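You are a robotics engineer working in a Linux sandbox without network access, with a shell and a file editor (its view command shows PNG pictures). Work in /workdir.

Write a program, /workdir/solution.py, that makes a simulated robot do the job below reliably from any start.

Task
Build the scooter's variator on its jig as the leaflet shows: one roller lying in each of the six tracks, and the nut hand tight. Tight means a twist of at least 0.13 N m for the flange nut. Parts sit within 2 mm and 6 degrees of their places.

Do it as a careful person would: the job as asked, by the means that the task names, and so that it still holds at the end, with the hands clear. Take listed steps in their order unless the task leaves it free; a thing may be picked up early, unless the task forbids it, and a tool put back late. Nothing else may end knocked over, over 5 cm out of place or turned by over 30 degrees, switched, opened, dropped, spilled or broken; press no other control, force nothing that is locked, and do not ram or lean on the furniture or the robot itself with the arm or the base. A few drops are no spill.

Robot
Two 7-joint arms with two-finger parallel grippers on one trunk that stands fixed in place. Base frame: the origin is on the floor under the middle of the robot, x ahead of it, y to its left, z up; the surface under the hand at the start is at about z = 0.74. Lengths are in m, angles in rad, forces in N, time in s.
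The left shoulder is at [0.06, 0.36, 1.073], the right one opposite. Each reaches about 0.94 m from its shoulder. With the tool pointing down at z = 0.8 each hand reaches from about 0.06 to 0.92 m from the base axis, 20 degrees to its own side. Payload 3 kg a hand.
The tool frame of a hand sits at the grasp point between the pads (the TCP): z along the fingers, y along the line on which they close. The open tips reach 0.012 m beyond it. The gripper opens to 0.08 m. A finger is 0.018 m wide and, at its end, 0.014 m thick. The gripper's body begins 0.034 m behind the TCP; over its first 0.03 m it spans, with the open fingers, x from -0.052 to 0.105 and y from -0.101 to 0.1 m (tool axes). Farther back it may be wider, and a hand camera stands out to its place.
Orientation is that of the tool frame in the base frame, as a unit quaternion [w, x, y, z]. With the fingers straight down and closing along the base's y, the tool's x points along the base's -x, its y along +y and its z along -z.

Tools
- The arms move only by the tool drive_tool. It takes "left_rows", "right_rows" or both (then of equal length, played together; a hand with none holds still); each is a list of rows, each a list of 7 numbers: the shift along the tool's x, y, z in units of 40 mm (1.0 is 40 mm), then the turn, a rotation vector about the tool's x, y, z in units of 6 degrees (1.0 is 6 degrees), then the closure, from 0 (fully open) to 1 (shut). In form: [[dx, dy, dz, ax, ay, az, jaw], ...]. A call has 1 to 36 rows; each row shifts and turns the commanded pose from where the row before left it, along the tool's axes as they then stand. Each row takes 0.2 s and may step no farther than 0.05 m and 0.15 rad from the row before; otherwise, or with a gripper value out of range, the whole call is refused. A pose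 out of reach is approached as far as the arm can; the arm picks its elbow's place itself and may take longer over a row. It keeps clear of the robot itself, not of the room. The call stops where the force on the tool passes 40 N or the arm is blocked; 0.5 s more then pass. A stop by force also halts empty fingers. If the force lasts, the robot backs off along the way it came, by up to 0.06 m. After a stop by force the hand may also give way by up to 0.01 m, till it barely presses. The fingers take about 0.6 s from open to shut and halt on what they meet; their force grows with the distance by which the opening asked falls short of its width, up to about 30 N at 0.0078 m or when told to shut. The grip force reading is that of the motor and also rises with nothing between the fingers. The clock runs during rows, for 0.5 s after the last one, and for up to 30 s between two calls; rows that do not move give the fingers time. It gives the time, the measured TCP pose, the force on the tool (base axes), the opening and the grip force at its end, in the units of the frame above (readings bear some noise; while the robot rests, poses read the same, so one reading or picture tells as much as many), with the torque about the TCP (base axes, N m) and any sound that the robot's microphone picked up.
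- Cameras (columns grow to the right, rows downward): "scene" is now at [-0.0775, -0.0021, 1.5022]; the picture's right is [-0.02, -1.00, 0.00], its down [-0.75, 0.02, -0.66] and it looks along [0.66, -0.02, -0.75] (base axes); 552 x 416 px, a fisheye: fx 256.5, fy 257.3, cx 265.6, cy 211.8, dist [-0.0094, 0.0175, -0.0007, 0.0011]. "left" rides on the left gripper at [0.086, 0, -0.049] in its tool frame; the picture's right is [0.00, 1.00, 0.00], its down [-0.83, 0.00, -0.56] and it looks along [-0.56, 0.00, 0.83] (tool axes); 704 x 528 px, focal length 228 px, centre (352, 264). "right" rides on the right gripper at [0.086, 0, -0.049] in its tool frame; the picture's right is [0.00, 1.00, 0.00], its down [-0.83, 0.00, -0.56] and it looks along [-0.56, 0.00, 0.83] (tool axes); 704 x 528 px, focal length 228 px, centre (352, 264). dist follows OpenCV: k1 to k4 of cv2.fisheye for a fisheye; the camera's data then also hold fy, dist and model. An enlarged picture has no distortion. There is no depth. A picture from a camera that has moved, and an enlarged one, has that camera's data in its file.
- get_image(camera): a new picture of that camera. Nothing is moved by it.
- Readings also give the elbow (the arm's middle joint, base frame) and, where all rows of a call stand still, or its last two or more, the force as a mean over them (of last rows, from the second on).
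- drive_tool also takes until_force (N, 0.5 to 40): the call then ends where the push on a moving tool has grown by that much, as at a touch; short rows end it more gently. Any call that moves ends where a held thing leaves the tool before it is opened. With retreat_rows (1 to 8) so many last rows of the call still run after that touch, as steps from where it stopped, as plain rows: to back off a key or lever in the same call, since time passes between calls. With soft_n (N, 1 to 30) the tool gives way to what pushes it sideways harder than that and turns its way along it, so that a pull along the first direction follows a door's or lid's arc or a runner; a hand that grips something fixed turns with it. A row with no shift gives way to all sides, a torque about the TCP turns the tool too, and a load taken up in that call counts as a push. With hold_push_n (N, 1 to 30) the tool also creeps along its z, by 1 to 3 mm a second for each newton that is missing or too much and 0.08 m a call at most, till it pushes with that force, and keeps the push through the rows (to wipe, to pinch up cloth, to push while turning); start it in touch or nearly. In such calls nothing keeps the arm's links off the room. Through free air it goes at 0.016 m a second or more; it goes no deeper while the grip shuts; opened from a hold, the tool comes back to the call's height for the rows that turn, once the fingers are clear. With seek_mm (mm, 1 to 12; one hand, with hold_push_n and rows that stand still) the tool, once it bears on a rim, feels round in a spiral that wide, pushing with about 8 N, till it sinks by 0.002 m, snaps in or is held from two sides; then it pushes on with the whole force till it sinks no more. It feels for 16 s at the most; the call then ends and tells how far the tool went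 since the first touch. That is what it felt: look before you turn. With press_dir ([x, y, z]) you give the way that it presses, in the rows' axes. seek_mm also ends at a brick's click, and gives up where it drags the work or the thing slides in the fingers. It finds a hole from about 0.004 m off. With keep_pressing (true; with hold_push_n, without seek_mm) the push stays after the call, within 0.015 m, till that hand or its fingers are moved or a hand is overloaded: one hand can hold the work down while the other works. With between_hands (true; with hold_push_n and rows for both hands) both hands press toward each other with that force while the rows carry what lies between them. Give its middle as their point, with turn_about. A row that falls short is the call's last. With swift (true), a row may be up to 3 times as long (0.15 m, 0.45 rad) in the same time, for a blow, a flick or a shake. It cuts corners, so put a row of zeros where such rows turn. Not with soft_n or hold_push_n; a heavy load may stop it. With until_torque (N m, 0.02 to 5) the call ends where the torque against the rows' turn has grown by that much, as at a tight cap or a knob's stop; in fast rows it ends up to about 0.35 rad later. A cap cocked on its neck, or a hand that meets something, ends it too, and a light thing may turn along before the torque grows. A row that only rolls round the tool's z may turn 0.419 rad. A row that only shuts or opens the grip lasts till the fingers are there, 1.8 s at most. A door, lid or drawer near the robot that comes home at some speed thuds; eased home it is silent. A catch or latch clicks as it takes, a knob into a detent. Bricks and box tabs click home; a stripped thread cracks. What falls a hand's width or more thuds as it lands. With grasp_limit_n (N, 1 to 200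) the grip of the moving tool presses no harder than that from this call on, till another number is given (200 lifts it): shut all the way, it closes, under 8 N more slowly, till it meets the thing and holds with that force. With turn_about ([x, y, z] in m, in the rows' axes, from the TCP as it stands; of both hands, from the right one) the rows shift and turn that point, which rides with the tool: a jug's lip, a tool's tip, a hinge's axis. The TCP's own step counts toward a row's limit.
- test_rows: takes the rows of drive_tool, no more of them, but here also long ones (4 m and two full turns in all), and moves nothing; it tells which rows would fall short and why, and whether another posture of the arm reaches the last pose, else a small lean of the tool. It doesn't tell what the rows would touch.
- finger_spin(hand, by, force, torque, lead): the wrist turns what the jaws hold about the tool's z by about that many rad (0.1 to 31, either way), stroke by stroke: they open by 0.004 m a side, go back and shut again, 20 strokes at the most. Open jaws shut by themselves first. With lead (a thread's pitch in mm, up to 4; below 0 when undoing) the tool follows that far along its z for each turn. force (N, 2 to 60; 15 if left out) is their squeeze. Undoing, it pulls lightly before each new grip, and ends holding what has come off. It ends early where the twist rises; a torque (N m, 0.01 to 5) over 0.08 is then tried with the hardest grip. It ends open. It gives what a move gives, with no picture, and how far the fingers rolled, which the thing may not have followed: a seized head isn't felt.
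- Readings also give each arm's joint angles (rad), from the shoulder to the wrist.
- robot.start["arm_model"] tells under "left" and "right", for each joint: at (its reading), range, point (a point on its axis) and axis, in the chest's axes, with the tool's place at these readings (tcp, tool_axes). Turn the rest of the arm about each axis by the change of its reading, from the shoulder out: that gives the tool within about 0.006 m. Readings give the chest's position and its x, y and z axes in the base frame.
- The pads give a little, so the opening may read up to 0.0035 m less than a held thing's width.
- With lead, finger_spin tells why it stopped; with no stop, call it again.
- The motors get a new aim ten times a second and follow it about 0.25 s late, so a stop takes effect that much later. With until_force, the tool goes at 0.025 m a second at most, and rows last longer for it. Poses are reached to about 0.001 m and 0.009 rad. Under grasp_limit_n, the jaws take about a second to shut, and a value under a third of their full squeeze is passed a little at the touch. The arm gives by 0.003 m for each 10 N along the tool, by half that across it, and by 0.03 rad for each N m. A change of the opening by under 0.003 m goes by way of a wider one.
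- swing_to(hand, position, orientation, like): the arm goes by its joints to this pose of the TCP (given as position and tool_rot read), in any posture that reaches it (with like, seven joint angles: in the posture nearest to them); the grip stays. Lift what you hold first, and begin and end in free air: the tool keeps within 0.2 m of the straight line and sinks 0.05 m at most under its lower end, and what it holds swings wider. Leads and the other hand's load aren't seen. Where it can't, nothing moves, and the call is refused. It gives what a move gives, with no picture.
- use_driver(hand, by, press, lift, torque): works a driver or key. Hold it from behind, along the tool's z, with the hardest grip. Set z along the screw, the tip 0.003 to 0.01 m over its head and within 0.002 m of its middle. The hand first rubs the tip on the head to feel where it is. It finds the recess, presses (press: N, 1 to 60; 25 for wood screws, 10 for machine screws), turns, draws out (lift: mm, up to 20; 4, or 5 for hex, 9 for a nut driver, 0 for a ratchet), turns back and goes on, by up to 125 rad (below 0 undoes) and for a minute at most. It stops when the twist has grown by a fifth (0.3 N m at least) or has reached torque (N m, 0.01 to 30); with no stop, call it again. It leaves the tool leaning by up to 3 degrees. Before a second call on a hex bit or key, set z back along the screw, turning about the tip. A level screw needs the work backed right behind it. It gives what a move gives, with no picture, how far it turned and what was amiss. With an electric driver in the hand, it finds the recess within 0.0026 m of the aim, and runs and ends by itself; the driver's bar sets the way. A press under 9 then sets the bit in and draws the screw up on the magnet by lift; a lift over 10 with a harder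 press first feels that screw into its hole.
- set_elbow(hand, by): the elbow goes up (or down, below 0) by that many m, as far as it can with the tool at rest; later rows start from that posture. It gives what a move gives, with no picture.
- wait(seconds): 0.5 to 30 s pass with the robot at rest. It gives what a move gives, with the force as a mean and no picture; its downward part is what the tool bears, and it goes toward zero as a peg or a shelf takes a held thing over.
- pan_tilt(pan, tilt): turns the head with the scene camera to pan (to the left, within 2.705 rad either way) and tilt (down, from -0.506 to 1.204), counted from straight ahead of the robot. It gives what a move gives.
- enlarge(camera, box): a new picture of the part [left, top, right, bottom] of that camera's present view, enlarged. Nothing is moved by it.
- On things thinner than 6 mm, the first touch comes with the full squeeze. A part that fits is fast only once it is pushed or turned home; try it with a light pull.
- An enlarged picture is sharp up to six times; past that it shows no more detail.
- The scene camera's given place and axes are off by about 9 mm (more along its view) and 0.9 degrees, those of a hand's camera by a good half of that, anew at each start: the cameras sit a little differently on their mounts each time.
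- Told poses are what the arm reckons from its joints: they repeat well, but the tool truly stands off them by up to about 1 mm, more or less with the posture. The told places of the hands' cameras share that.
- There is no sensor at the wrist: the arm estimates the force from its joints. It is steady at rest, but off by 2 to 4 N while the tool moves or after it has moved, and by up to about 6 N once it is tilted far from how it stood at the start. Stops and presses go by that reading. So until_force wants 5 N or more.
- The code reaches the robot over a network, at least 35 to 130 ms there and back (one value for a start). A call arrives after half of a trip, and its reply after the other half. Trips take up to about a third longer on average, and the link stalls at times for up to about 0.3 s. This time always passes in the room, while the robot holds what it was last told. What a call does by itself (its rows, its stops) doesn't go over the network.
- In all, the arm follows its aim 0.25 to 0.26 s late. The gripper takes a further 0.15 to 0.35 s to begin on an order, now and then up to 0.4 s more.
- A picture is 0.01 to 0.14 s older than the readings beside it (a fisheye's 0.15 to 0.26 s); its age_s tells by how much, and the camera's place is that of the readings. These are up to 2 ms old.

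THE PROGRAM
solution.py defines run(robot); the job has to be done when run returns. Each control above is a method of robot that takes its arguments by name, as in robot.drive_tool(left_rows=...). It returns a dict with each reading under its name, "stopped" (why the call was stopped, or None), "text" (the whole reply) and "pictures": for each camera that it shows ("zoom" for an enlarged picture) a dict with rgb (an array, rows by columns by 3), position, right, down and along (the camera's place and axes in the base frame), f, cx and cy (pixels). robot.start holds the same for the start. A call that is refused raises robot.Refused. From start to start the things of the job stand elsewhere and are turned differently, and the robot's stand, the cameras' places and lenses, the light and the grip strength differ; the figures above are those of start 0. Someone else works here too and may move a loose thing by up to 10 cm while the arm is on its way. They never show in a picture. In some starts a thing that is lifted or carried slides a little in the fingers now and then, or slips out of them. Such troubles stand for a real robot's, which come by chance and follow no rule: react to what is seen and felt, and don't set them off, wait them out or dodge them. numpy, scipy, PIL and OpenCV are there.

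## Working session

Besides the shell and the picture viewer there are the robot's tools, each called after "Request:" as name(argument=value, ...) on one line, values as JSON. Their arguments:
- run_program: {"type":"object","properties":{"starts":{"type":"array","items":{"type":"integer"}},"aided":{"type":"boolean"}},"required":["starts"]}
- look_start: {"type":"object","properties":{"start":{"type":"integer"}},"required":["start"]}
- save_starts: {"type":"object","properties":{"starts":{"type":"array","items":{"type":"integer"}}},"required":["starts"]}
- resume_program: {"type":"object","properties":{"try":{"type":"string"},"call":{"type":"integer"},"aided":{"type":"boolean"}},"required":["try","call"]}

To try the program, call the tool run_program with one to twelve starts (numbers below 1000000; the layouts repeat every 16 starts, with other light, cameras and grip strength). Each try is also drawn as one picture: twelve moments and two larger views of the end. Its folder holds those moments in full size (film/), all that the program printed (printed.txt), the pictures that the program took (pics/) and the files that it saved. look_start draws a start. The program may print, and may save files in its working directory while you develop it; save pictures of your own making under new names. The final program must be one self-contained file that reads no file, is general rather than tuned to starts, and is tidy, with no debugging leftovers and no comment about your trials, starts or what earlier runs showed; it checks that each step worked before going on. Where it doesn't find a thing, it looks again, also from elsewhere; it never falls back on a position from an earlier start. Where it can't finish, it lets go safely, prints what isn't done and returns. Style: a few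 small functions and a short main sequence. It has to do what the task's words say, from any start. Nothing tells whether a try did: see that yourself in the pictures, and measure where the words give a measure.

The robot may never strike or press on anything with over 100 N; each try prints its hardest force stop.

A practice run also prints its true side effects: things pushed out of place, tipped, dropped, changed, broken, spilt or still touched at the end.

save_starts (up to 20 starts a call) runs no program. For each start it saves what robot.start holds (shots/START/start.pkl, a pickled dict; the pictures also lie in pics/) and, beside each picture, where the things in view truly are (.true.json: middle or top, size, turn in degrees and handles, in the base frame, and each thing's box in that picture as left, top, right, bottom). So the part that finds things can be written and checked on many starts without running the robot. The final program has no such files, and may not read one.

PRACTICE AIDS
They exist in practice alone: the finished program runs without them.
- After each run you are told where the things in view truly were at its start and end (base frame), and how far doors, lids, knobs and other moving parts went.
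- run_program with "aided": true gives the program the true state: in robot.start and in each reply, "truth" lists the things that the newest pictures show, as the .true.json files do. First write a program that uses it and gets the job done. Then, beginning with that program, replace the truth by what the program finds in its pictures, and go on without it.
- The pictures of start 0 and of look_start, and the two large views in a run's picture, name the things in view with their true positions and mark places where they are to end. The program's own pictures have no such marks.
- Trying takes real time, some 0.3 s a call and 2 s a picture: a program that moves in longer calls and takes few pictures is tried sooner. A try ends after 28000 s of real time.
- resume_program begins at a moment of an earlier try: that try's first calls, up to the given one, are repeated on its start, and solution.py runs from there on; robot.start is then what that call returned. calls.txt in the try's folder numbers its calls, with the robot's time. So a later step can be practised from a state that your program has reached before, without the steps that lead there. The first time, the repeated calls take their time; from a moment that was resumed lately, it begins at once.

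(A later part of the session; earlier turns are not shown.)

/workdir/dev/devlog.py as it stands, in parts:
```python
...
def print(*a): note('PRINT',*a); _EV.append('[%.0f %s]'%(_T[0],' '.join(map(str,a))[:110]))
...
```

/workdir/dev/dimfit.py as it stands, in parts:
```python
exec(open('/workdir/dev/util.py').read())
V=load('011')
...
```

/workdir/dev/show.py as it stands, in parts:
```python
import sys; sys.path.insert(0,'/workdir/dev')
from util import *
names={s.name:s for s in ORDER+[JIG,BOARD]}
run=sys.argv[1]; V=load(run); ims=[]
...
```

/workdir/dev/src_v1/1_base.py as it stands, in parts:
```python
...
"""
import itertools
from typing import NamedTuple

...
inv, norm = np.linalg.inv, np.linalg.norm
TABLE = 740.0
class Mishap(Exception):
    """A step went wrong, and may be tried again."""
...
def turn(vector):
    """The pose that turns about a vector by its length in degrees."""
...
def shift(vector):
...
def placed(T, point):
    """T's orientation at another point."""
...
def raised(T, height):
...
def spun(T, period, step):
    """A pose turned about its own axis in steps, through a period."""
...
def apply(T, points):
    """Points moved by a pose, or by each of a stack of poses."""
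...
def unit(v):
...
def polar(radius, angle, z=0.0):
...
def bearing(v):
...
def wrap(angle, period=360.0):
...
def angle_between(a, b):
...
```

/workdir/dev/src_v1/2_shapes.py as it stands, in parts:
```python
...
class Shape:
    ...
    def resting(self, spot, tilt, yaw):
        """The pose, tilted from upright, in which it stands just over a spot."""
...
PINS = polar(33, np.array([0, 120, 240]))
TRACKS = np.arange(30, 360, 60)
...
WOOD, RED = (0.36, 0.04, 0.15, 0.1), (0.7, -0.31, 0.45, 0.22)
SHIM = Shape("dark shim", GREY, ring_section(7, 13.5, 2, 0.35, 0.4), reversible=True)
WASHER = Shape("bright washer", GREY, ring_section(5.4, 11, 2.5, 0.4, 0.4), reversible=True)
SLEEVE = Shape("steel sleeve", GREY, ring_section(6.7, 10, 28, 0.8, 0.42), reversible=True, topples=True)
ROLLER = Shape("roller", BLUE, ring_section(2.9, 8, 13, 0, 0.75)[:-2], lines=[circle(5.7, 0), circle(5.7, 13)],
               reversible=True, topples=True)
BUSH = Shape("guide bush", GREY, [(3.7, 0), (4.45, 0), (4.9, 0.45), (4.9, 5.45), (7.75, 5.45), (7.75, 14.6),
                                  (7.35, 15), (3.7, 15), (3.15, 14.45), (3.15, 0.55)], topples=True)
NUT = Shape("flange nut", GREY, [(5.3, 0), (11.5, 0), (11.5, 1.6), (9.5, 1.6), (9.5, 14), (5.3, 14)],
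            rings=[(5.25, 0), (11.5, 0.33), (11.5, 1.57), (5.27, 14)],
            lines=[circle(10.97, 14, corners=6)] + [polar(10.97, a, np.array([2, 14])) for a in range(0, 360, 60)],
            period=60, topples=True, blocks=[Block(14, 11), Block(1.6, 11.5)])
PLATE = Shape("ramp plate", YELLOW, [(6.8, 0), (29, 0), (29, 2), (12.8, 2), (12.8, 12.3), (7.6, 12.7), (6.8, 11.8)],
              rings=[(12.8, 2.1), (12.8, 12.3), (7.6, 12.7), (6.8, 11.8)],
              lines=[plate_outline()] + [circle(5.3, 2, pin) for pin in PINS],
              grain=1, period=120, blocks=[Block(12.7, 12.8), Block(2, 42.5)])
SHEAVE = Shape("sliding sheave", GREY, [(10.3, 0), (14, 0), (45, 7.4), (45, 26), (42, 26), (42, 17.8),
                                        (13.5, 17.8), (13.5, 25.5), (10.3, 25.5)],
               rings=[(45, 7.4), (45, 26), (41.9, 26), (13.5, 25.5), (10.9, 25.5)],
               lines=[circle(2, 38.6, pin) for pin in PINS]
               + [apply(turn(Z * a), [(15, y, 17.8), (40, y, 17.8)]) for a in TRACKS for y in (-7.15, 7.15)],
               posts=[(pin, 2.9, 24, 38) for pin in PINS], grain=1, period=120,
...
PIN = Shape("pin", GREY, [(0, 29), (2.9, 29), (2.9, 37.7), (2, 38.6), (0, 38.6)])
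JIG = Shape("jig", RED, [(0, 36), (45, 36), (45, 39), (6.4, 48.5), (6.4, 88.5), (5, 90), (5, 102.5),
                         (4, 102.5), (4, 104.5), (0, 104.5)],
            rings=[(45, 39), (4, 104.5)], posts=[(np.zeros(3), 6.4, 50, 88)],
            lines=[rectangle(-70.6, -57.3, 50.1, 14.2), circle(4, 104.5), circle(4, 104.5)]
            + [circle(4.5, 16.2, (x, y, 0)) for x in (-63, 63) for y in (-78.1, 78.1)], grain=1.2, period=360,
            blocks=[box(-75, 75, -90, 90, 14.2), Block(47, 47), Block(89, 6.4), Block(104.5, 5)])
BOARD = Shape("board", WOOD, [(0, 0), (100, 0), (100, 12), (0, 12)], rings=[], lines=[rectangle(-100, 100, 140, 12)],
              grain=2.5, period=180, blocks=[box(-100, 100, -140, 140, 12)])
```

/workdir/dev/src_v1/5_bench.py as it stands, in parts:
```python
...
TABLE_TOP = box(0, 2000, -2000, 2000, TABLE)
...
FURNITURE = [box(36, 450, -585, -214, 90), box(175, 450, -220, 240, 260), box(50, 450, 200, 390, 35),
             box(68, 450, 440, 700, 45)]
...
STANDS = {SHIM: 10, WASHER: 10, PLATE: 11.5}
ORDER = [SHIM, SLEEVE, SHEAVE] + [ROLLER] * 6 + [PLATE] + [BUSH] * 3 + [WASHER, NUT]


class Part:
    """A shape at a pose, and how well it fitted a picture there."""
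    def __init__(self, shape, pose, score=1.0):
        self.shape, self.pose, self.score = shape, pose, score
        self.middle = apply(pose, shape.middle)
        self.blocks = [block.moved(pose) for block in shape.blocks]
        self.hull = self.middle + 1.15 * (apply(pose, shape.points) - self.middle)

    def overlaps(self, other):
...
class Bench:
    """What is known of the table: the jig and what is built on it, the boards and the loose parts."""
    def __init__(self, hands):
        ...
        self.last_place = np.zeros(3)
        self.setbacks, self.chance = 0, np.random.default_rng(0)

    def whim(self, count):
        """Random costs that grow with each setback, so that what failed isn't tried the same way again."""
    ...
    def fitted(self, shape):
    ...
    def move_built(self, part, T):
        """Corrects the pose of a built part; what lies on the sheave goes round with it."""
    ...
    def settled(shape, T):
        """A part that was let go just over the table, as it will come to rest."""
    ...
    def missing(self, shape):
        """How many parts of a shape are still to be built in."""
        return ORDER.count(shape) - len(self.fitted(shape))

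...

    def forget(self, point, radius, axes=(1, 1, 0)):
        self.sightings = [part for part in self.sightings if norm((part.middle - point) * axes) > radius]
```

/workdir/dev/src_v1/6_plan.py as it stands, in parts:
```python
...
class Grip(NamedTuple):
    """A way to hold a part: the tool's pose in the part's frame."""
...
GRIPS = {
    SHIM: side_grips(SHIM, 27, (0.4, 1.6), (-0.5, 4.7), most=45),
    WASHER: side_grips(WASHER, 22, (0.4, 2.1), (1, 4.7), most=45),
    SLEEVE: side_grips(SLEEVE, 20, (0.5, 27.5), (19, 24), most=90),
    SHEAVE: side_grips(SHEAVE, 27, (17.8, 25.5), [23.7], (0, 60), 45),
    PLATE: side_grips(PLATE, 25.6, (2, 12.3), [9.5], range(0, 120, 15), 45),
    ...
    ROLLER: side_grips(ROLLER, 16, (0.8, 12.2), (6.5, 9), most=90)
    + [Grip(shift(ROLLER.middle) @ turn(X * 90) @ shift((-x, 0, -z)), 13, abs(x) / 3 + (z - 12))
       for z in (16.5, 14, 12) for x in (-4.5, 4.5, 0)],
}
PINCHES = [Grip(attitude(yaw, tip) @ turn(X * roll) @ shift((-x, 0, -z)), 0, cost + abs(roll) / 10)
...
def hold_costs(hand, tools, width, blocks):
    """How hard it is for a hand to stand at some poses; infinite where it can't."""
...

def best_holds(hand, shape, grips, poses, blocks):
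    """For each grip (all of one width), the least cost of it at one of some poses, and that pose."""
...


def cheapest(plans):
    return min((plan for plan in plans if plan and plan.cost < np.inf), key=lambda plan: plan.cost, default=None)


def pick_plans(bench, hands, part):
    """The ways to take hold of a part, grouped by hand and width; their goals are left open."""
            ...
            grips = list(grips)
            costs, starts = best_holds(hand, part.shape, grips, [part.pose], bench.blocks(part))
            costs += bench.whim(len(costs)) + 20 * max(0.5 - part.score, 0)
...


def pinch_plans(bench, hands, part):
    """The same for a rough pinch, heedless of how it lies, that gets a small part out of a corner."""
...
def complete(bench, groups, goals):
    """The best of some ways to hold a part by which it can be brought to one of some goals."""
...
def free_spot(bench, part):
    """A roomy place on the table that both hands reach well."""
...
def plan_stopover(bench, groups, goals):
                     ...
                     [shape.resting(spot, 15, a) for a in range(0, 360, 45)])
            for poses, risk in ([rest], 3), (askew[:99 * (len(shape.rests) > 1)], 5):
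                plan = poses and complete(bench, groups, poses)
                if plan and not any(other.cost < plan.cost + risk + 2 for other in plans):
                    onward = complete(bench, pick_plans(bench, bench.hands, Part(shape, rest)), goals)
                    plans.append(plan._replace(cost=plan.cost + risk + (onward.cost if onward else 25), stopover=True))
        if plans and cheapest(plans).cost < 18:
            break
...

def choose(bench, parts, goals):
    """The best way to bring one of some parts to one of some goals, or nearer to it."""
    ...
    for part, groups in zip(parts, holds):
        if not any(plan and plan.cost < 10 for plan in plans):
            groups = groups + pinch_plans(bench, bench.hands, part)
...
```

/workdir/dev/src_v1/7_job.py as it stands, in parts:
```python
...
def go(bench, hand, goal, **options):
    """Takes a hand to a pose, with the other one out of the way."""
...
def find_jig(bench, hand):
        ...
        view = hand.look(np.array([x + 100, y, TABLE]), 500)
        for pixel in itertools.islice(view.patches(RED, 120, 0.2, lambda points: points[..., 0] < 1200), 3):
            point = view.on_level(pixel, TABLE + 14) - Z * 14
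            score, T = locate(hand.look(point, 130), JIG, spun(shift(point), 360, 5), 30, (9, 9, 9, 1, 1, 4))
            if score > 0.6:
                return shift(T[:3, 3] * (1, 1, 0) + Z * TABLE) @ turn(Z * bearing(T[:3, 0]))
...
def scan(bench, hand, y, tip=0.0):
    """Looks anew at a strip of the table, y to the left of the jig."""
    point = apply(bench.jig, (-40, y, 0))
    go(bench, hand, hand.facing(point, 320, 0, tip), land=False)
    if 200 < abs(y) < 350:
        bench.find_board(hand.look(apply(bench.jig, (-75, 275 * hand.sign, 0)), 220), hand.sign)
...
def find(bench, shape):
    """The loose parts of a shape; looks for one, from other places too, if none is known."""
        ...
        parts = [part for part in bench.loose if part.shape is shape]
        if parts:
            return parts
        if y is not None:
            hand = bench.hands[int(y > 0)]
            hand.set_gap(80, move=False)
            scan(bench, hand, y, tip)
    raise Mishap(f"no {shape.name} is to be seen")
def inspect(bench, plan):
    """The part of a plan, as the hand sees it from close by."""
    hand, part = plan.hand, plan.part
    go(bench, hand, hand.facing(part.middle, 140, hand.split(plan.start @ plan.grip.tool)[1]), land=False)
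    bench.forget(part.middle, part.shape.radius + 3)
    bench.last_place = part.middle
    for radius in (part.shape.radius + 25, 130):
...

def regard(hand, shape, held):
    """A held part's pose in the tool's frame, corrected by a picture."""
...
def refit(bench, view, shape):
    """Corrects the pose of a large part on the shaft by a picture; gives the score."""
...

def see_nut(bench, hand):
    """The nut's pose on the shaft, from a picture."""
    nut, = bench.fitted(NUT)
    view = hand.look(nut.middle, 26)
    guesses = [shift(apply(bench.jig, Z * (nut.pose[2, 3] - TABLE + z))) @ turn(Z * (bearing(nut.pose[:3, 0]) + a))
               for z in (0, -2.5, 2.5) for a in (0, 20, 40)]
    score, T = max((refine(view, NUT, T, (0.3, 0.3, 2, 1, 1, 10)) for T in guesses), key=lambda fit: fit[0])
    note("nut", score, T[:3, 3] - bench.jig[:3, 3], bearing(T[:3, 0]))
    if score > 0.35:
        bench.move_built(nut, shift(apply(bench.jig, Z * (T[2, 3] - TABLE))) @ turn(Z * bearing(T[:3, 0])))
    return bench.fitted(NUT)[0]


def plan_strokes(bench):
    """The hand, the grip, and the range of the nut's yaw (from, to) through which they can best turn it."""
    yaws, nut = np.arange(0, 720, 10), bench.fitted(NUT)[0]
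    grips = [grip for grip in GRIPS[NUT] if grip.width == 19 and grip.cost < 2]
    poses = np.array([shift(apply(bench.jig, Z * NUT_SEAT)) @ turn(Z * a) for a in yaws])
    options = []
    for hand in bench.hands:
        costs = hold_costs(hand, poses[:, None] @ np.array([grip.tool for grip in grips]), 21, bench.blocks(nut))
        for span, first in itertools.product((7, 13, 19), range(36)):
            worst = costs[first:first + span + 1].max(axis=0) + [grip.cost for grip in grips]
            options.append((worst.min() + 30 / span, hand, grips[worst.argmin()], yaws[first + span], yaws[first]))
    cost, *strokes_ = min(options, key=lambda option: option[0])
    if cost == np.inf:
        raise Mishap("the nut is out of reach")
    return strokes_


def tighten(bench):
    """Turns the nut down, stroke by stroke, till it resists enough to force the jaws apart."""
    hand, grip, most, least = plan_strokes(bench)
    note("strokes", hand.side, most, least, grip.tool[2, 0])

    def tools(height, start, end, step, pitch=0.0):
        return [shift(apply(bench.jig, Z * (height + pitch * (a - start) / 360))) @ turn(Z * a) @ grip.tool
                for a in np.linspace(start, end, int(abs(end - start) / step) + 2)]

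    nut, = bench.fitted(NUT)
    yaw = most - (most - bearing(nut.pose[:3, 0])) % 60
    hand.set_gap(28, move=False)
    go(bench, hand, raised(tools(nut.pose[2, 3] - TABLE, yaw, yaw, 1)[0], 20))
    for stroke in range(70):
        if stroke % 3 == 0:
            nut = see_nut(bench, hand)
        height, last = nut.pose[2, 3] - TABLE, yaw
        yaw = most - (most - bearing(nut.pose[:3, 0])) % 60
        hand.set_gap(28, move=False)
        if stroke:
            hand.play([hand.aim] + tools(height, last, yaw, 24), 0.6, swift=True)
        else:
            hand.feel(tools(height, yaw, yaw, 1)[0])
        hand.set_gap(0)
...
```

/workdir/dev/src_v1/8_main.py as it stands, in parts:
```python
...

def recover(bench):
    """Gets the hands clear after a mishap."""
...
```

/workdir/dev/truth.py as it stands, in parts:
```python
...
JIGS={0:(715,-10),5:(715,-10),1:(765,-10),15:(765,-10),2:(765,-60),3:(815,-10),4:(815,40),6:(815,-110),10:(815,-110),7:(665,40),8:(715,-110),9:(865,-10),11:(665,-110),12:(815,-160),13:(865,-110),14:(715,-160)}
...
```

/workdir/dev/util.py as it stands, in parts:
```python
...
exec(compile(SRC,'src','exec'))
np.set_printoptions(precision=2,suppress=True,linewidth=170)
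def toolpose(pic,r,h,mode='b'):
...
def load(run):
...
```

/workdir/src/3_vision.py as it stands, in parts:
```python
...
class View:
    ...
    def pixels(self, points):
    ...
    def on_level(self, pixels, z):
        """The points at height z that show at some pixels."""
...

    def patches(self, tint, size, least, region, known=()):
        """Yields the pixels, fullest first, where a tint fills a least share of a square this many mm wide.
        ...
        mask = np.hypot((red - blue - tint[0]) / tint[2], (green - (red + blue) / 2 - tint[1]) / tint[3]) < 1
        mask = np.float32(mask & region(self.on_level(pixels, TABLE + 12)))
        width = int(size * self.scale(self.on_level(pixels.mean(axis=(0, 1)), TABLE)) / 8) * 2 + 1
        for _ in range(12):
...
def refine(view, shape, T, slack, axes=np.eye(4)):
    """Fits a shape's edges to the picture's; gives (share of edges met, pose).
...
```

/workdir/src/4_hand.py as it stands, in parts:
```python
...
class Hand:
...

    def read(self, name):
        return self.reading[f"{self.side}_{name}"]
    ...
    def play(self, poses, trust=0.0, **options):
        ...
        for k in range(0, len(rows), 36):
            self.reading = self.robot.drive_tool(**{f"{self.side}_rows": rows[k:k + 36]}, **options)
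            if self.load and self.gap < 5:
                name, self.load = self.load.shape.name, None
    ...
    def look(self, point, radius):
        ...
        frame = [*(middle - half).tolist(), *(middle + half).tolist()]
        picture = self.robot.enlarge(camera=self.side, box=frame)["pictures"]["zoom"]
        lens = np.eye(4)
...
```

```bash
cd /workdir; diff -r dev/src_v1 src
```

```text
diff -r dev/src_v1/3_vision.py src/3_vision.py
11c11
<         self.levels = {}
---
>         self.levels, self.screens = {}, []  # screens: blocks that may hide what is looked for
85a86,88
>         if self.screens:
>             sight = world[:, None] + unit(self.eye - world)[:, None] * np.arange(1.5, 60, 2)[:, None]
>             shown &= np.min([block.distance(sight) for block in self.screens], axis=(0, 2)) > 0
diff -r dev/src_v1/4_hand.py src/4_hand.py
6,8c6,8
< FINGER = np.vstack([[(side * x, y, z) for x, z in ((9, -7), (9, 0), (9, 7.5), (7.7, 10.7), (4.5, 12))
<                      for side in (-1, 1) for y in np.linspace(0, 14 + OPENING / 2, 5)],
<                     lattice([0], np.linspace(0, 14 + OPENING / 2, 5), [12]),
---
> FINGER = np.vstack([[(side * x, y, z) for x, z in ((9, -7), (9, -2), (9, 3), (9, 7.5), (7.7, 10.7), (4.5, 12))
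>                      for side in (-1, 1) for y in np.linspace(0, 14 + OPENING / 2, 6)],
>                     lattice([0], np.linspace(0, 14 + OPENING / 2, 6), [12]),
46c46
<         self.aim = self.pose
---
>         self.aim, self.load = self.pose, None  # load: the part that it holds, in the tool's frame
116a117,119
>             if self.load and self.gap < 5:
>                 name, self.load = self.load.shape.name, None
>                 raise Mishap(f"the {name} has slipped out of the fingers")
137,140c140,142
<         """Moves slowly till it touches something; gives the way that is left."""
<         if not self.play(self.path(self.aim, goal, step), until_force=force):
<             return 0.0
<         return norm((goal - self.pose)[:3, 3])
---
>         """Goes down slowly till it touches something; gives the height that is left."""
>         self.play(self.path(self.aim, goal, step), until_force=force)
>         return self.pose[2, 3] - goal[2, 3]
142c144
<     def travel(self, goal, blocks, load=FINGER[:0], land=True):
---
>     def travel(self, goal, blocks, land=True):
145c147,148
<         points = apply(poses, np.vstack([hand_points(max(self.gap, 80 * (1 - self.jaw))), load]))
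---
>         points = hand_points(max(self.gap, 80 * (1 - self.jaw)))
>         points = apply(poses, np.vstack([points, self.load.corners]) if self.load else points)
153,163c156
<         self.follow(self.path(self.aim, route[0], 25) + route[1:] + self.path(route[-1], goal, 25)[:99 * land])
< 
<     def settle(self, goal, across, within):
<         """Comes in to a pose anew, always from the same side, till it is close in one direction."""
<         aim = goal
<         for _ in range(8):
<             self.follow([shift(3 * across + 4 * Z) @ aim] * 2 + [aim] * 2)
<             miss = (self.pose - goal)[:3, 3]
<             if abs(miss @ across) < within:
<                 return
<             aim = shift(-0.7 * miss) @ aim
---
>         self.follow(self.path(self.aim, route[0], 25) + route[1:] + (self.path(route[-1], goal, 25) if land else []))
170,175c163,167
<     def facing(self, point, distance, yaw, tip=0.0):
<         """The nearest easy pose to that from which the camera faces a point."""
<         camera = attitude(yaw, tip) @ self.mount
<         T = placed(attitude(yaw, tip), point - distance * camera[:3, 2] - camera[:3, 3])
<         back = unit((self.shoulder - point) * (1, 1, 0))
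<         poses = np.array([shift(back * pull) @ T for pull in range(0, 300, 10)])
---
>     def viewing(self, eye, attitudes):
>         """An easy pose, in one of some attitudes, that brings the camera as near to a point as may be."""
>         back = unit((self.shoulder - eye) * (1, 1, 0))
>         poses = np.array([placed(T, eye + back * pull - (T @ self.mount)[:3, 3])
>                           for pull in range(0, 300, 10) for T in attitudes])
176a169,172
> 
>     def facing(self, point, distance, yaw, tip=0.0):
>         """The same for a camera that faces a point from a distance."""
>         return self.viewing(point - distance * (attitude(yaw, tip) @ self.mount)[:3, 2], [attitude(yaw, tip)])
```

```bash
cd /workdir; cat > dev/ed.py <<'E'
def sub(f,a,b):
    f='/workdir/src/'+f if not f.startswith('/') else f
    s=open(f).read(); assert s.count(a)==1,(f,s.count(a),a); open(f,'w').write(s.replace(a,b))
def cut(f,a,b,new):
    f='/workdir/src/'+f if not f.startswith('/') else f
    s=open(f).read(); i=s.index(a); j=s.index(b,i) if b else len(s); open(f,'w').write(s[:i]+new+s[j:])
E
python3 - <<'E'
import sys; sys.path.insert(0,'dev')
from ed import *
f='3_vision.py'
sub(f,'def patches(self, tint, size, least, region, known=()):','def patches(self, tint, size, least, region, known=(), level=TABLE + 12):')
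sub(f,'region(self.on_level(pixels, TABLE + 12))','region(self.on_level(pixels, level))')
sub(f,'self.on_level(pixels.mean(axis=(0, 1)), TABLE)','self.on_level(pixels.mean(axis=(0, 1)), level - 12)')
f='4_hand.py'
sub(f,'''            self.reading = self.robot.drive_tool(**{f"{self.side}_rows": rows[k:k + 36]}, **options)
''','''            self.reading = self.call(self.robot.drive_tool, **{f"{self.side}_rows": rows[k:k + 36]}, **options)
''')
sub(f,'''self.robot.enlarge(camera=self.side, box=frame)''','''self.call(self.robot.enlarge, camera=self.side, box=frame)''')
sub(f,'''    def read(self, name):''','''    def call(self, control, **arguments):
        try:
            return control(**arguments)
        except self.robot.Refused as refusal:
            raise Mishap(f"the robot refused a call: {refusal}") from refusal

    def read(self, name):''')
f='5_bench.py'
sub(f,'''ORDER = [SHIM, SLEEVE, SHEAVE] + [ROLLER] * 6 + [PLATE] + [BUSH] * 3 + [WASHER, NUT]
''','''
# The leaflet's steps, with the number of parts.
ORDER = {SHIM: 1, SLEEVE: 1, SHEAVE: 1, ROLLER: 6, PLATE: 1, BUSH: 3, WASHER: 1, NUT: 1}
# Heights over the table at which the parts on the shaft sit (the nut before it is turned), and are let go.
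SEATS = {SHIM: 47, SLEEVE: 49, SHEAVE: 49.2, PLATE: 76.4, WASHER: 89.2, NUT: 99}
RELEASES = {SHIM: 72, SLEEVE: 56, SHEAVE: 52, PLATE: 78, WASHER: 95, NUT: 98}
SHAFT_TIP, NUT_SEAT = 104.5, 92
# The seats on the sheave. A roller's x points outward and its y up.
ON_SHEAVE = {ROLLER: [turn(Z * a) @ shift((21.4, 0, 17.8)) @ turn(X * 90) @ shift(-ROLLER.middle) for a in TRACKS],
             BUSH: [shift(pin + Z * 24.8) for pin in PINS]}
SHEAVE_YAW = 62  # a pin toward the label, once the nut has dragged it round a little
''')
sub(f,'''        self.middle = apply(pose, shape.middle)
''','''        self.middle, self.corners = apply(pose, shape.middle), apply(pose, shape.corners)
''')
sub(f,'''        self.setbacks, self.chance = 0, np.random.default_rng(0)''','''        self.setbacks, self.patience, self.chance = 0, 30, np.random.default_rng(0)''')
sub(f,'return ORDER.count(shape) - len(self.fitted(shape))','''return ORDER[shape] - len(self.fitted(shape))

    def on_shaft(self, height, yaw):
        return shift(apply(self.jig, Z * height)) @ turn(Z * yaw)

    def on_work(self, points):
        return norm((points - self.jig[:3, 3])[..., :2], axis=-1) < 43

    def is_free(self, shape, seat):
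        return not any(Part(shape, seat).overlaps(part) for part in self.fitted(shape))

    def free_seats(self, shape):
        """The poses in which parts of a shape are still to sit."""
        if shape in ON_SHEAVE:
            seats = [self.fitted(SHEAVE)[0].pose @ seat for seat in ON_SHEAVE[shape]]
        elif shape is PLATE:
            seats = [self.on_shaft(SEATS[shape], bearing(self.fitted(SHEAVE)[0].pose[:3, 0]))]
        else:
            seats = [self.on_shaft(SEATS[shape], bearing(self.jig[:3, 0]) + SHEAVE_YAW)]
        return [seat for seat in seats if self.is_free(shape, seat)]

    def screened(self, view, shape):
        """A view of the work, set up to leave out what its other parts hide of a shape."""
        view.screens = self.furniture[len(FURNITURE) + 1:] + [
            block for part in self.built if part.shape is not shape for block in part.blocks]
        return view''')
sub(f,'''    def forget(self''','''    def refit(self, view):
        """Corrects the poses of the sheave and the plate by a picture of the work."""
        for shape in (SHEAVE, PLATE):
            for part in self.fitted(shape):
                score, T = locate(self.screened(view, shape), shape, [part.pose @ turn(Z * a) for a in (0, -4, 4, -8, 8)],
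                                  1, (0.5, 0.5, 0.3, 0.3, 0.3, 5))
                if score > 0.45:
                    self.move_built(part, T)

    def check_seat(self, view, shape, seat):
        """Takes note of the part that sits in a seat, or is caught above it."""
        lifts = [0] if shape is ROLLER else np.arange(0, TABLE + SHAFT_TIP + 2 - seat[2, 3], 2.5)
        guesses = [raised(T, lift) for T in spun(seat, shape.period, 6) for lift in lifts]
        score, T = locate(self.screened(view, shape), shape, guesses, 1, (0.5, 0.5, 1.5, 2, 2, 5), keep=5)
        part = Part(shape, T, score)
        off = part.middle - apply(seat, shape.middle)
        if score > 0.45 and norm(off[:2]) < 2.5:
            if off[2] < (3 if shape in (BUSH, NUT, ROLLER) else 2):
                self.built.append(part)
            else:
                self.sightings.append(Part(shape, T))

    def find_stray(self, view, shape):
        """Takes note of a small part that lies on the work, out of its place."""
        top = TABLE + (78.5 if self.fitted(PLATE) else 66)
        known, fits = [part.hull for part in self.fitted(shape)], [(0.0, None)]
        for pixel in view.patches(shape.tint, 15, 0.3, self.on_work, known, top + 7):
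            spot = view.on_level(pixel, top + 7) - Z * 7
            guesses = [shape.resting(spot, tilt, yaw) for tilt in (0, 30, 60, 90, 180) for yaw in range(0, 360, 20)]
            fits.append(locate(self.screened(view, shape), shape, guesses, 8, (3, 3, 2, 15, 15, 15), keep=6))
        score, T = max(fits, key=lambda fit: fit[0])
        if score > (0.3 if shape is ROLLER else 0.6):
            self.sightings.append(Part(shape, T))

    def forget(self''')
f='6_plan.py'
sub(f,'''    + [Grip(shift(ROLLER.middle) @ turn(X * 90) @ shift((-x, 0, -z)), 13, abs(x) / 3 + (z - 12))
       for z in (16.5, 14, 12) for x in (-4.5, 4.5, 0)],
}''','''    + [Grip(shift(ROLLER.middle) @ turn(X * 90) @ shift((-side * x, 0, -z)), 13, cost) for side in (-1, 1)
       for x, z, cost in ((2, 12, 0), (4.5, 14, 0.3), (7, 13, 0.3), (7, 14.5, 0.5), (2, 16.5, 3), (9.5, 11, 1))],
}''')
cut(f,'def best_holds(','def cheapest','''def best_holds(hand, shape, grips, places, blocks):
    """For each grip (all of one width), the least cost of it at one of some places (cost, pose), and that pose."""
    poses = (np.array([pose for _, pose in places])[:, None] @ shape.likenesses).reshape(-1, 4, 4)
    costs = hold_costs(hand, poses[:, None] @ np.array([grip.tool for grip in grips]), grips[0].width, blocks)
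    costs += np.repeat([cost for cost, _ in places], len(shape.likenesses))[:, None]
    return costs.min(axis=0), poses[costs.argmin(axis=0)]


''')
sub(f,'grips, [part.pose], bench','grips, [(0, part.pose)], bench')
sub(f,'''            for poses, risk in ([rest], 3), (askew[:99 * (len(shape.rests) > 1)], 5):
                plan = poses and complete(bench, groups, poses)
                if plan and not any(other.cost < plan.cost + risk + 2 for other in plans):
                    onward = complete(bench, pick_plans(bench, bench.hands, Part(shape, rest)), goals)
                    plans.append(plan._replace(cost=plan.cost + risk + (onward.cost if onward else 25), stopover=True))
''','''            plan = complete(bench, groups, [(3, rest)] + [(5, T) for T in askew if len(shape.rests) > 1])
            if plan and not any(other.cost < plan.cost + 2 for other in plans):
                onward = complete(bench, pick_plans(bench, bench.hands, Part(shape, rest)), goals)
                plans.append(plan._replace(cost=plan.cost + (onward.cost if onward else 25), stopover=True))
''')
sub(f,'''def choose(bench, parts, goals):''','''def releases(shape, seat):
    """The places (cost, pose) at which a part may be let go over its seat."""
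    if shape is ROLLER:
        return [(0.6 * (up - 6), seat @ shift((out, up, 0)))
                for out, up in ((1, 6.2), (1, 7.2), (1, 8.2), (1, 9.7), (1, 11.5), (2, 14), (3, 18), (3.5, 24.5))]
    if shape is BUSH:
        return [(0, seat)]
    goal = raised(seat, RELEASES[shape] - SEATS[shape])
    others = spun(goal, shape.period, 15) if shape is not PLATE else []
    return [(0, goal)] + [(1.5 * (shape is SHEAVE), T) for T in others[1:]]


def choose(bench, parts, goals):''')
sub(f,"not any(plan and plan.cost < 10 for plan in plans)","not any(plan and plan.cost < 12 for plan in plans)")
f='7_job.py'
sub(f,"view.patches(RED, 120, 0.2,","view.patches(RED, 190, 0.15,")
sub(f,'''            score, T = locate(hand.look(point, 130), JIG, spun(shift(point), 360, 5), 30, (9, 9, 9, 1, 1, 4))
''','''            guesses = [shift(point) @ turn(Z * yaw) for yaw in range(-60, 61, 5)]
            score, T = locate(hand.look(point, 150), JIG, guesses, 50, (9, 9, 9, 1, 1, 4))
''')
sub(f,'''        if parts:
            return parts
''','''        if parts:
            return [part for part in parts if bench.on_work(part.middle)] or parts
''')
sub(f,'''    hand, part = plan.hand, plan.part
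    go(''','''    hand, part = plan.hand, plan.part
    if bench.on_work(part.middle):
        return part
    go(''')
cut(f,'def regard(','def see_nut','''def regard(hand):
    """Corrects the pose of the part in a hand by a picture."""
    shape, held = hand.load.shape, hand.load.pose
    view = hand.look(apply(hand.pose, hand.load.middle), 1.3 * max(shape.radius, shape.height / 2) + 6)
    guesses = [view.tool @ held @ turn(Z * a) for a in ((0, -15, 15, 30) if shape is NUT else (0,))]
    score, T = locate(view, shape, guesses, 5, (2, 2, 2, 3, 3, 3))
    if score > 0.35:
        hand.load = Part(shape, inv(view.tool) @ T)
    return score > 0.35


def view_work(bench, hand, from_above=False):
    """A picture of the work, from the robot's side or from above."""
    point = apply(bench.jig, Z * 72)
    yaw = bearing(point - hand.shoulder)
    attitudes = [attitude(yaw + hand.sign * spin, tip) for spin, tip in ((0, 30), (-90, 25), (-170, 12))]
    go(bench, hand, hand.viewing(point + Z * 160, attitudes) if from_above else hand.facing(point, 160, yaw), land=False)
    view = hand.look(point, 52)
    bench.refit(view)
    return view


def check_work(bench, hand, shape):
    """Looks which parts of a shape sit in their places; tells whether they are more than before."""
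    before = bench.missing(shape)
    hand.set_gap(45, move=False)
    view = view_work(bench, hand, from_above=shape is ROLLER)
    bench.forget(bench.jig[:3, 3], 43)
    bench.built = [part for part in bench.built if part.shape is not ROLLER or shape is not ROLLER]
    for seat in bench.free_seats(shape):
        bench.check_seat(view, shape, seat)
    if shape in (ROLLER, BUSH, WASHER, NUT) and bench.missing(shape) >= before:
        bench.find_stray(view, shape)
    return bench.missing(shape) < before


# ------------------------------------------------------------------ handling

NUDGES = np.vstack([np.zeros(3)] + [polar(radius, first + np.array([0, 180, 90, 270]))
                                    for radius, first in ((1.0, 0), (1.5, 45), (2.2, 0))])


def pick(bench, plan):
    hand, shape, tool = plan.hand, plan.part.shape, plan.start @ plan.grip.tool
    up = unit(Z - tool[:3, 1] * tool[2, 1])
    flat = shape.height < 3 and apply(plan.grip.tool, FINGER)[:, 2].min() > 0
    hand.set_gap(plan.grip.width + OPENING, move=False)
    go(bench, hand, shift(35 * up) @ tool)
    bench.forget(plan.part.middle, shape.radius + 3)
    if hand.feel(raised(tool, -2 * flat), 5) > 2 + 2 * flat:
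        raise Mishap(f"something is in the way of the fingers at the {shape.name}")
    hand.set_gap(0)
    if not 0.65 * plan.grip.width < hand.gap < plan.grip.width + 4.5:
        hand.set_gap(plan.grip.width + OPENING)
        raise Mishap(f"the fingers missed the {shape.name}")
    hand.load = Part(shape, shift((inv(hand.pose) @ tool)[:3, 3] * (1, 0, 1)) @ inv(plan.grip.tool))
    hand.move(shift(20 * up) @ hand.aim, 8)


def let_go(hand, wider=OPENING):
    hand.load = None
    hand.set_gap(hand.gap + wider)
    hand.move(raised(hand.aim, 45), 20)


def carry(bench, hand, pose):
    """Brings the part in a hand to a pose, and looks how it is held; tells whether it was seen."""
    go(bench, hand, pose @ inv(hand.load.pose))
    return regard(hand)


def lower(hand, goal, short):
    """Lowers the part in a hand till it is less than some way short of a pose, trying a little to
    each side where it is caught. Gives the shift by which it went down."""
    for nudge in apply(turn(Z * (bearing(hand.aim[:3, 1]) - 90)), NUDGES):
        tool = shift(nudge) @ goal @ inv(hand.load.pose)
        hand.move(raised(tool, max(hand.aim[2, 3] - tool[2, 3], 0)))
        if hand.feel(tool) < short:
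            return nudge
        hand.move(raised(hand.aim, hand.pose[2, 3] + 4 - hand.aim[2, 3]), 8)
        regard(hand)
    raise Mishap(f"the {hand.load.shape.name} does not go down")


def set_down(bench, hand, pose):
    """Sets the part in a hand on the table."""
    shape = hand.load.shape
    carry(bench, hand, raised(pose, 25))
    hand.feel(raised(pose, -1) @ inv(hand.load.pose))
    let_go(hand)
    bench.sightings.append(bench.settled(shape, pose))


def put_away(bench, hand):
    """Sets the part in a hand on a free spot, tilted as it is."""
    shape, pose = hand.load.shape, hand.aim @ hand.load.pose
    spot = free_spot(bench, hand.load)
    places = [(0, shape.resting(spot, angle_between(pose[:3, 2], Z), yaw)) for yaw in range(0, 360, 15)]
    grip = Grip(inv(hand.load.pose), hand.gap, 0)
    costs, poses = best_holds(hand, shape, [grip], places, bench.blocks())
    lift = spot[2] + 0.5 - apply(pose, shape.corners)[:, 2].min()
    set_down(bench, hand, poses[0] if costs[0] < np.inf else placed(pose, (*spot[:2], pose[2, 3] + lift)))


def fetch(bench, shape, goals):
    """Picks up a part so that it can be brought to a goal, by way of the table if need be."""
    for _ in range(7):
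        parts = find(bench, shape)
        plan = choose(bench, parts, goals)
        if not plan:
            bench.forget(parts[0].middle, 1)
            raise Mishap(f"there is no way to take hold of the {shape.name}")
        plan.hand.set_gap(plan.grip.width + OPENING, move=False)
        part = inspect(bench, plan)
        holds = pick_plans(bench, [plan.hand], part) if part else []
        if part and plan.stopover:
            plan = complete(bench, holds + pinch_plans(bench, [plan.hand], part), [(0, plan.goal)])
            if plan:
                pick(bench, plan)
                set_down(bench, plan.hand, plan.goal)
        elif plan := complete(bench, holds, goals):
            pick(bench, plan)
            return plan
    raise Mishap(f"the {shape.name} could not be brought into a good grip")


def turn_sheave(bench, angle):
    """Turns the sheave on the shaft by one of its pins, or by the bush on it."""
    sheave, = bench.fitted(SHEAVE)
    arc = [sheave.pose @ turn(Z * a) for a in np.linspace(0, angle, int(abs(angle) / 6) + 3)]
    blocks = [TABLE_TOP] + bench.furniture + sheave.blocks[:3] + sum((p.blocks for p in bench.fitted(PLATE)), [])
    options = []
    for hand, seat in itertools.product(bench.hands, ON_SHEAVE[BUSH]):
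        shape, knob = (PIN, seat[:3, 3] * (1, 1, 0)) if bench.is_free(BUSH, sheave.pose @ seat) else (BUSH, seat[:3, 3])
        grips = [grip._replace(tool=T @ grip.tool) for grip in GRIPS[shape] for T in PIN.likenesses]
        tools = np.array([shift(apply(T, knob)) for T in arc])[:, None] @ np.array([grip.tool for grip in grips])
        costs = hold_costs(hand, tools[[0, len(arc) // 2, -1]], grips[0].width, blocks).max(axis=0)
        costs += [grip.cost + (hand is not bench.hands[0]) for grip in grips] + bench.whim(len(grips))
        options.append((costs.min(), hand, list(tools[:, costs.argmin()]), grips[0].width))
    cost, hand, tools, width = min(options, key=lambda option: option[0])
    if cost == np.inf:
        raise Mishap("no pin of the sheave is within reach")
    hand.set_gap(width + OPENING, move=False)
    go(bench, hand, raised(tools[0], 25))
    if hand.feel(tools[0]) > 2:
        raise Mishap("something is in the way of the fingers at the sheave")
    hand.set_gap(width - 3.5)
    hand.follow(tools[1:])
    let_go(hand)
    bench.move_built(sheave, arc[-1])
    view_work(bench, hand, from_above=True)


# ------------------------------------------------------------------ building

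def bring_seat_near(bench, shape):
    """Turns the sheave while all its free seats are much harder to reach than they could be."""
    grips = [grip for grip in GRIPS[shape] if (grip.width == 13 if shape is ROLLER else grip.cost < 0.4)]
    for _ in range(3):
        sheave, angles = bench.fitted(SHEAVE)[0], np.arange(-180, 180, 15)
        first, *others = [inv(sheave.pose) @ seat for seat in bench.free_seats(shape)]
        costs = []
        for T in [sheave.pose @ turn(Z * a) for a in angles]:
            blocks = [block for part in bench.built if part is not sheave for block in part.blocks[:2]
                      if part.shape not in ON_SHEAVE] + Part(SHEAVE, T).blocks + bench.furniture
            costs.append(min(best_holds(hand, shape, grips, releases(shape, T @ first), blocks)[0].min()
                             for hand in bench.hands))
        here = [0] + [bearing(apply(seat, shape.middle)) - bearing(apply(first, shape.middle)) for seat in others]
        if not np.interp(here, angles, np.minimum(costs, 99), period=360).min() > min(costs) + 3:
            return
        turns = wrap(angles[np.array(costs) < min(costs) + 1.2, None] - here).ravel()
        turn_sheave(bench, np.clip(min(turns, key=abs), -60, 60))


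def square_sheave(bench):
    """Turns the sheave, and the plate with it, as the leaflet shows them."""
    for _ in range(3):
        error = wrap(SHEAVE_YAW - bearing((inv(bench.jig) @ bench.fitted(PLATE)[0].pose)[:3, 0]), 120)
        if abs(error) < 2:
            return
        turn_sheave(bench, error)


def lay_roller(bench, hand, goal):
    """Lowers a roller as far into its track as the fingers allow."""
    over = inv(bench.fitted(SHEAVE)[0].pose) @ goal
    carry(bench, hand, raised(goal, 18))
    bench.refit(hand.look(apply(bench.jig, Z * 72), 52))
    tool = bench.fitted(SHEAVE)[0].pose @ over @ inv(hand.load.pose)
    hand.move(raised(tool, 14))
    if hand.feel(raised(tool, -1), 2.5, 6) > 5:
        raise Mishap("something is in the way of the fingers at the track")
    let_go(hand, 4)


def plug_bush(bench, hand, goal):
    """Slides a bush onto its pin, and then, taking the pin along, into the plate's hole."""
    holes = apply(bench.fitted(PLATE)[0].pose, PINS)
    hole = holes[norm(holes - goal[:3, 3], axis=1).argmin()]
    if not carry(bench, hand, raised(goal, 17.5)):
        raise Mishap("the guide bush has shifted in the fingers")
    nudge = lower(hand, raised(goal, 7), 2.5)
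    lower(hand, placed(goal, (*(hole + nudge)[:2], goal[2, 3] - 2)), 3.3)
    let_go(hand)


def slide_on_shaft(bench, hand, goal):
    if not carry(bench, hand, raised(goal, TABLE + SHAFT_TIP + 4.5 - goal[2, 3])):
        raise Mishap(f"the {hand.load.shape.name} has shifted in the fingers")
    lower(hand, goal, 2.5)
    let_go(hand)


def build_in(bench, shape):
    """Brings one part of a shape into its place."""
    if bench.setbacks and check_work(bench, bench.hands[0], shape):
        return
    if shape in ON_SHEAVE and not any(bench.on_work(part.middle) for part in bench.loose):
        bring_seat_near(bench, shape)
    if shape is WASHER:
        square_sheave(bench)
    plan = fetch(bench, shape, [place for seat in bench.free_seats(shape) for place in releases(shape, seat)])
    {ROLLER: lay_roller, BUSH: plug_bush}.get(shape, slide_on_shaft)(bench, plan.hand, plan.goal)
    if not check_work(bench, plan.hand, shape):
        raise Mishap(f"the {shape.name} does not sit in its place")


''')
cut(f,'def see_nut','def plan_strokes','''def see_nut(bench, hand):
    """The height and the yaw of the nut on the shaft, corrected by a picture."""
    nut, = bench.fitted(NUT)
    view = bench.screened(hand.look(nut.middle, 26), NUT)
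    guesses = [raised(T, z) for T in spun(nut.pose, 60, 20) for z in (0, -2.5, 2.5)]
    score, T = max((refine(view, NUT, T, (0.3, 0.3, 2, 1, 1, 10)) for T in guesses), key=lambda fit: fit[0])
    T = T if score > 0.35 else nut.pose
    return T[2, 3] - TABLE, bearing(T[:3, 0])


''')
cut(f,'def plan_strokes',None,'''def plan_strokes(bench):
    """The hand, the grip, and the range of the nut's yaw (from, to) through which they can best turn it."""
    yaws, nut = np.arange(0, 720, 10), bench.fitted(NUT)[0]
    grips = [grip for grip in GRIPS[NUT] if grip.width == 19 and grip.cost < 2]
    poses = np.array([bench.on_shaft(NUT_SEAT, yaw) for yaw in yaws])
    options = []
    for hand in bench.hands:
        costs = hold_costs(hand, poses[:, None] @ np.array([grip.tool for grip in grips]), 21, bench.blocks(nut))
        for span, first in itertools.product((7, 13, 19), range(36)):
            worst = costs[first:first + span + 1].max(axis=0) + [grip.cost for grip in grips]
            options.append((worst.min() + 30 / span, hand, grips[worst.argmin()], yaws[first + span], yaws[first]))
    cost, *best = min(options, key=lambda option: option[0])
    if cost == np.inf:
        raise Mishap("the nut is out of reach")
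    return best


def tighten(bench):
    """Turns the nut down, stroke by stroke, till it resists enough to force the jaws apart."""
    hand, grip, most, least = plan_strokes(bench)

    def tools(height, start, end, step, pitch=0.0):
        return [bench.on_shaft(height + pitch * (yaw - start) / 360, yaw) @ grip.tool
                for yaw in np.linspace(start, end, int(abs(end - start) / step) + 2)]

    hand.set_gap(28, move=False)
    go(bench, hand, bench.on_shaft(SEATS[NUT] + 20, most - 30) @ grip.tool)
    yaw = most - 30
    for stroke in range(70):
        last = yaw
        if stroke % 3 == 0:
            height, yaw = see_nut(bench, hand)
        yaw = most - (most - yaw) % 60
        hand.set_gap(28, move=False)
        hand.play([hand.aim] + tools(height if stroke else SEATS[NUT] + 20, last, yaw, 24), 0.6, swift=True)
        if not stroke and hand.feel(bench.on_shaft(height, yaw) @ grip.tool) > 3:
            raise Mishap("something is in the way of the fingers at the nut")
        hand.set_gap(0)
        gap = hand.gap
        while yaw > least:
            end = max(least, yaw - (25 if height < NUT_SEAT + 1.5 else 360))
            stop = hand.play(tools(height - 0.7 * (height > 98), yaw, end, 14, 1.5), until_torque=0.45, swift=True)
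            reached = end + wrap(bearing((hand.pose @ inv(grip.tool))[:3, 0]) - end)
            height, yaw = height - 1.5 * (yaw - reached) / 360, reached if stop else end
            if hand.gap > gap + 0.6 and height < NUT_SEAT + 1.5:
                return let_go(hand)
            if stop:
                break
        bench.move_built(bench.fitted(NUT)[0], bench.on_shaft(height, yaw))
    raise Mishap("the nut does not get tight")


''')
cut('8_main.py','def recover',None,'''def clear_hands(bench):
    """Sets down what the hands hold, and gets them clear of the table."""
    for hand in bench.hands:
        hand.aim = hand.pose
        if hand.load:
            put_away(bench, hand)
        elif hand.pose[2, 3] < TABLE + 160:
            bench.last_place = hand.pose[:3, 3]
            let_go(hand)


def recover(bench):
    """Clears the hands after a mishap, and looks at the table where it happened."""
    clear_hands(bench)
    if bench.built or bench.sightings:
        y = bench.last_place[1] - bench.jig[1, 3]
        scan(bench, bench.hands[int(y > 0)], y, 10)


def persist(bench, step, *arguments):
    """Does a step, and tries it again after a mishap."""
    for bench.setbacks in range(min(8, bench.patience)):
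        try:
            if bench.setbacks:
                recover(bench)
            return step(bench, *arguments)
        except Mishap as mishap:
            bench.patience -= 1
            print(f"Setback: {mishap}.")
    raise Mishap("too many setbacks")


def run(robot):
    bench = Bench([Hand(robot, "right"), Hand(robot, "left")])
    try:
        persist(bench, survey)
        for shape in ORDER:
            while bench.missing(shape):
                persist(bench, build_in, shape)
        persist(bench, tighten)
    except Mishap:
        missing = [f"{shape.name} ({bench.missing(shape)})" for shape in ORDER if bench.missing(shape)]
        print(f"Not done: the nut is not tight; parts not built in: {', '.join(missing) or 'none'}.")
    for step in [clear_hands] + [functools.partial(park, hand=hand) for hand in bench.hands]:
        with contextlib.suppress(Mishap):
            step(bench)
''')
sub('1_base.py','import itertools\n','import contextlib\nimport functools\nimport itertools\n')
sub('7_job.py','''            hand = bench.hands[int(y > 0)]
            hand.set_gap(80, move=False)
            scan(bench, hand, y, tip)''','''            scan(bench, bench.hands[int(y > 0)], y, tip)''')
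sub('7_job.py','''    point = apply(bench.jig, (-40, y, 0))
''','''    point = apply(bench.jig, (-40, y, 0))
    hand.set_gap(80, move=False)
''')
sub('/workdir/dev/util.py',"np.set_printoptions","SHAPES={x.name:x for x in list(ORDER)+[JIG,BOARD]}\nnp.set_printoptions")
sub('/workdir/dev/show.py',"names={s.name:s for s in ORDER+[JIG,BOARD]}","names=SHAPES")
E
cat > dev/t_jig.py <<'E'
import sys; sys.path.insert(0,'/workdir/dev')
from util import *
from truth import JIGS
for r in sorted(glob.glob('/workdir/runs/01[567]_start*')):
    s=int(r.split('start')[-1]); V=load(r.split('/')[-1]); out=[]
    for v in [v for v in V if v.focal<260][:4]:
        px=list(itertools.islice(v.patches(RED,190,0.15,lambda p:p[...,0]<1200),3))
        out.append([tuple((v.on_level(p,TABLE+14)[:2]-JIGS[s%16]).round().astype(int).tolist()) for p in px])
    print(s,out)
E
OMP_NUM_THREADS=1 python3 dev/t_jig.py
```

```text
16 [[(-4, -3)]]
20 [[(-25, -13)]]
25 [[(40, 4)]]
29 [[(0, -2)]]
17 [[(-12, -5)]]
18 [[(-12, 0)]]
19 [[(6, -5)]]
21 [[(-12, -11)], [(-12, 3)]]
22 [[(-14, -1)]]
23 [[(-6, -8)]]
24 [[(-5, 0)], [(-4, 12)]]
26 [[(-5, -1)]]
27 [[(-1, -7)], [(-7, 13)]]
28 [[(-3, -7)]]
30 [[(-12, 8)]]
31 [[(-4, 3)]]
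0 [[(4, -2)], [(-5, 3)], [(3, -18)], [(8, 5)]]
15 [[(-3, 3)], [(-3, 2)], [(-4, -2)], [(19, 4)]]
2 [[(-21, 0)], [(-11, 8)], [(-21, -11)], [(19, -10)]]
7 [[(-7, -8)], [(-6, -2)], [(-7, -33)], [(-3, -5)]]
```

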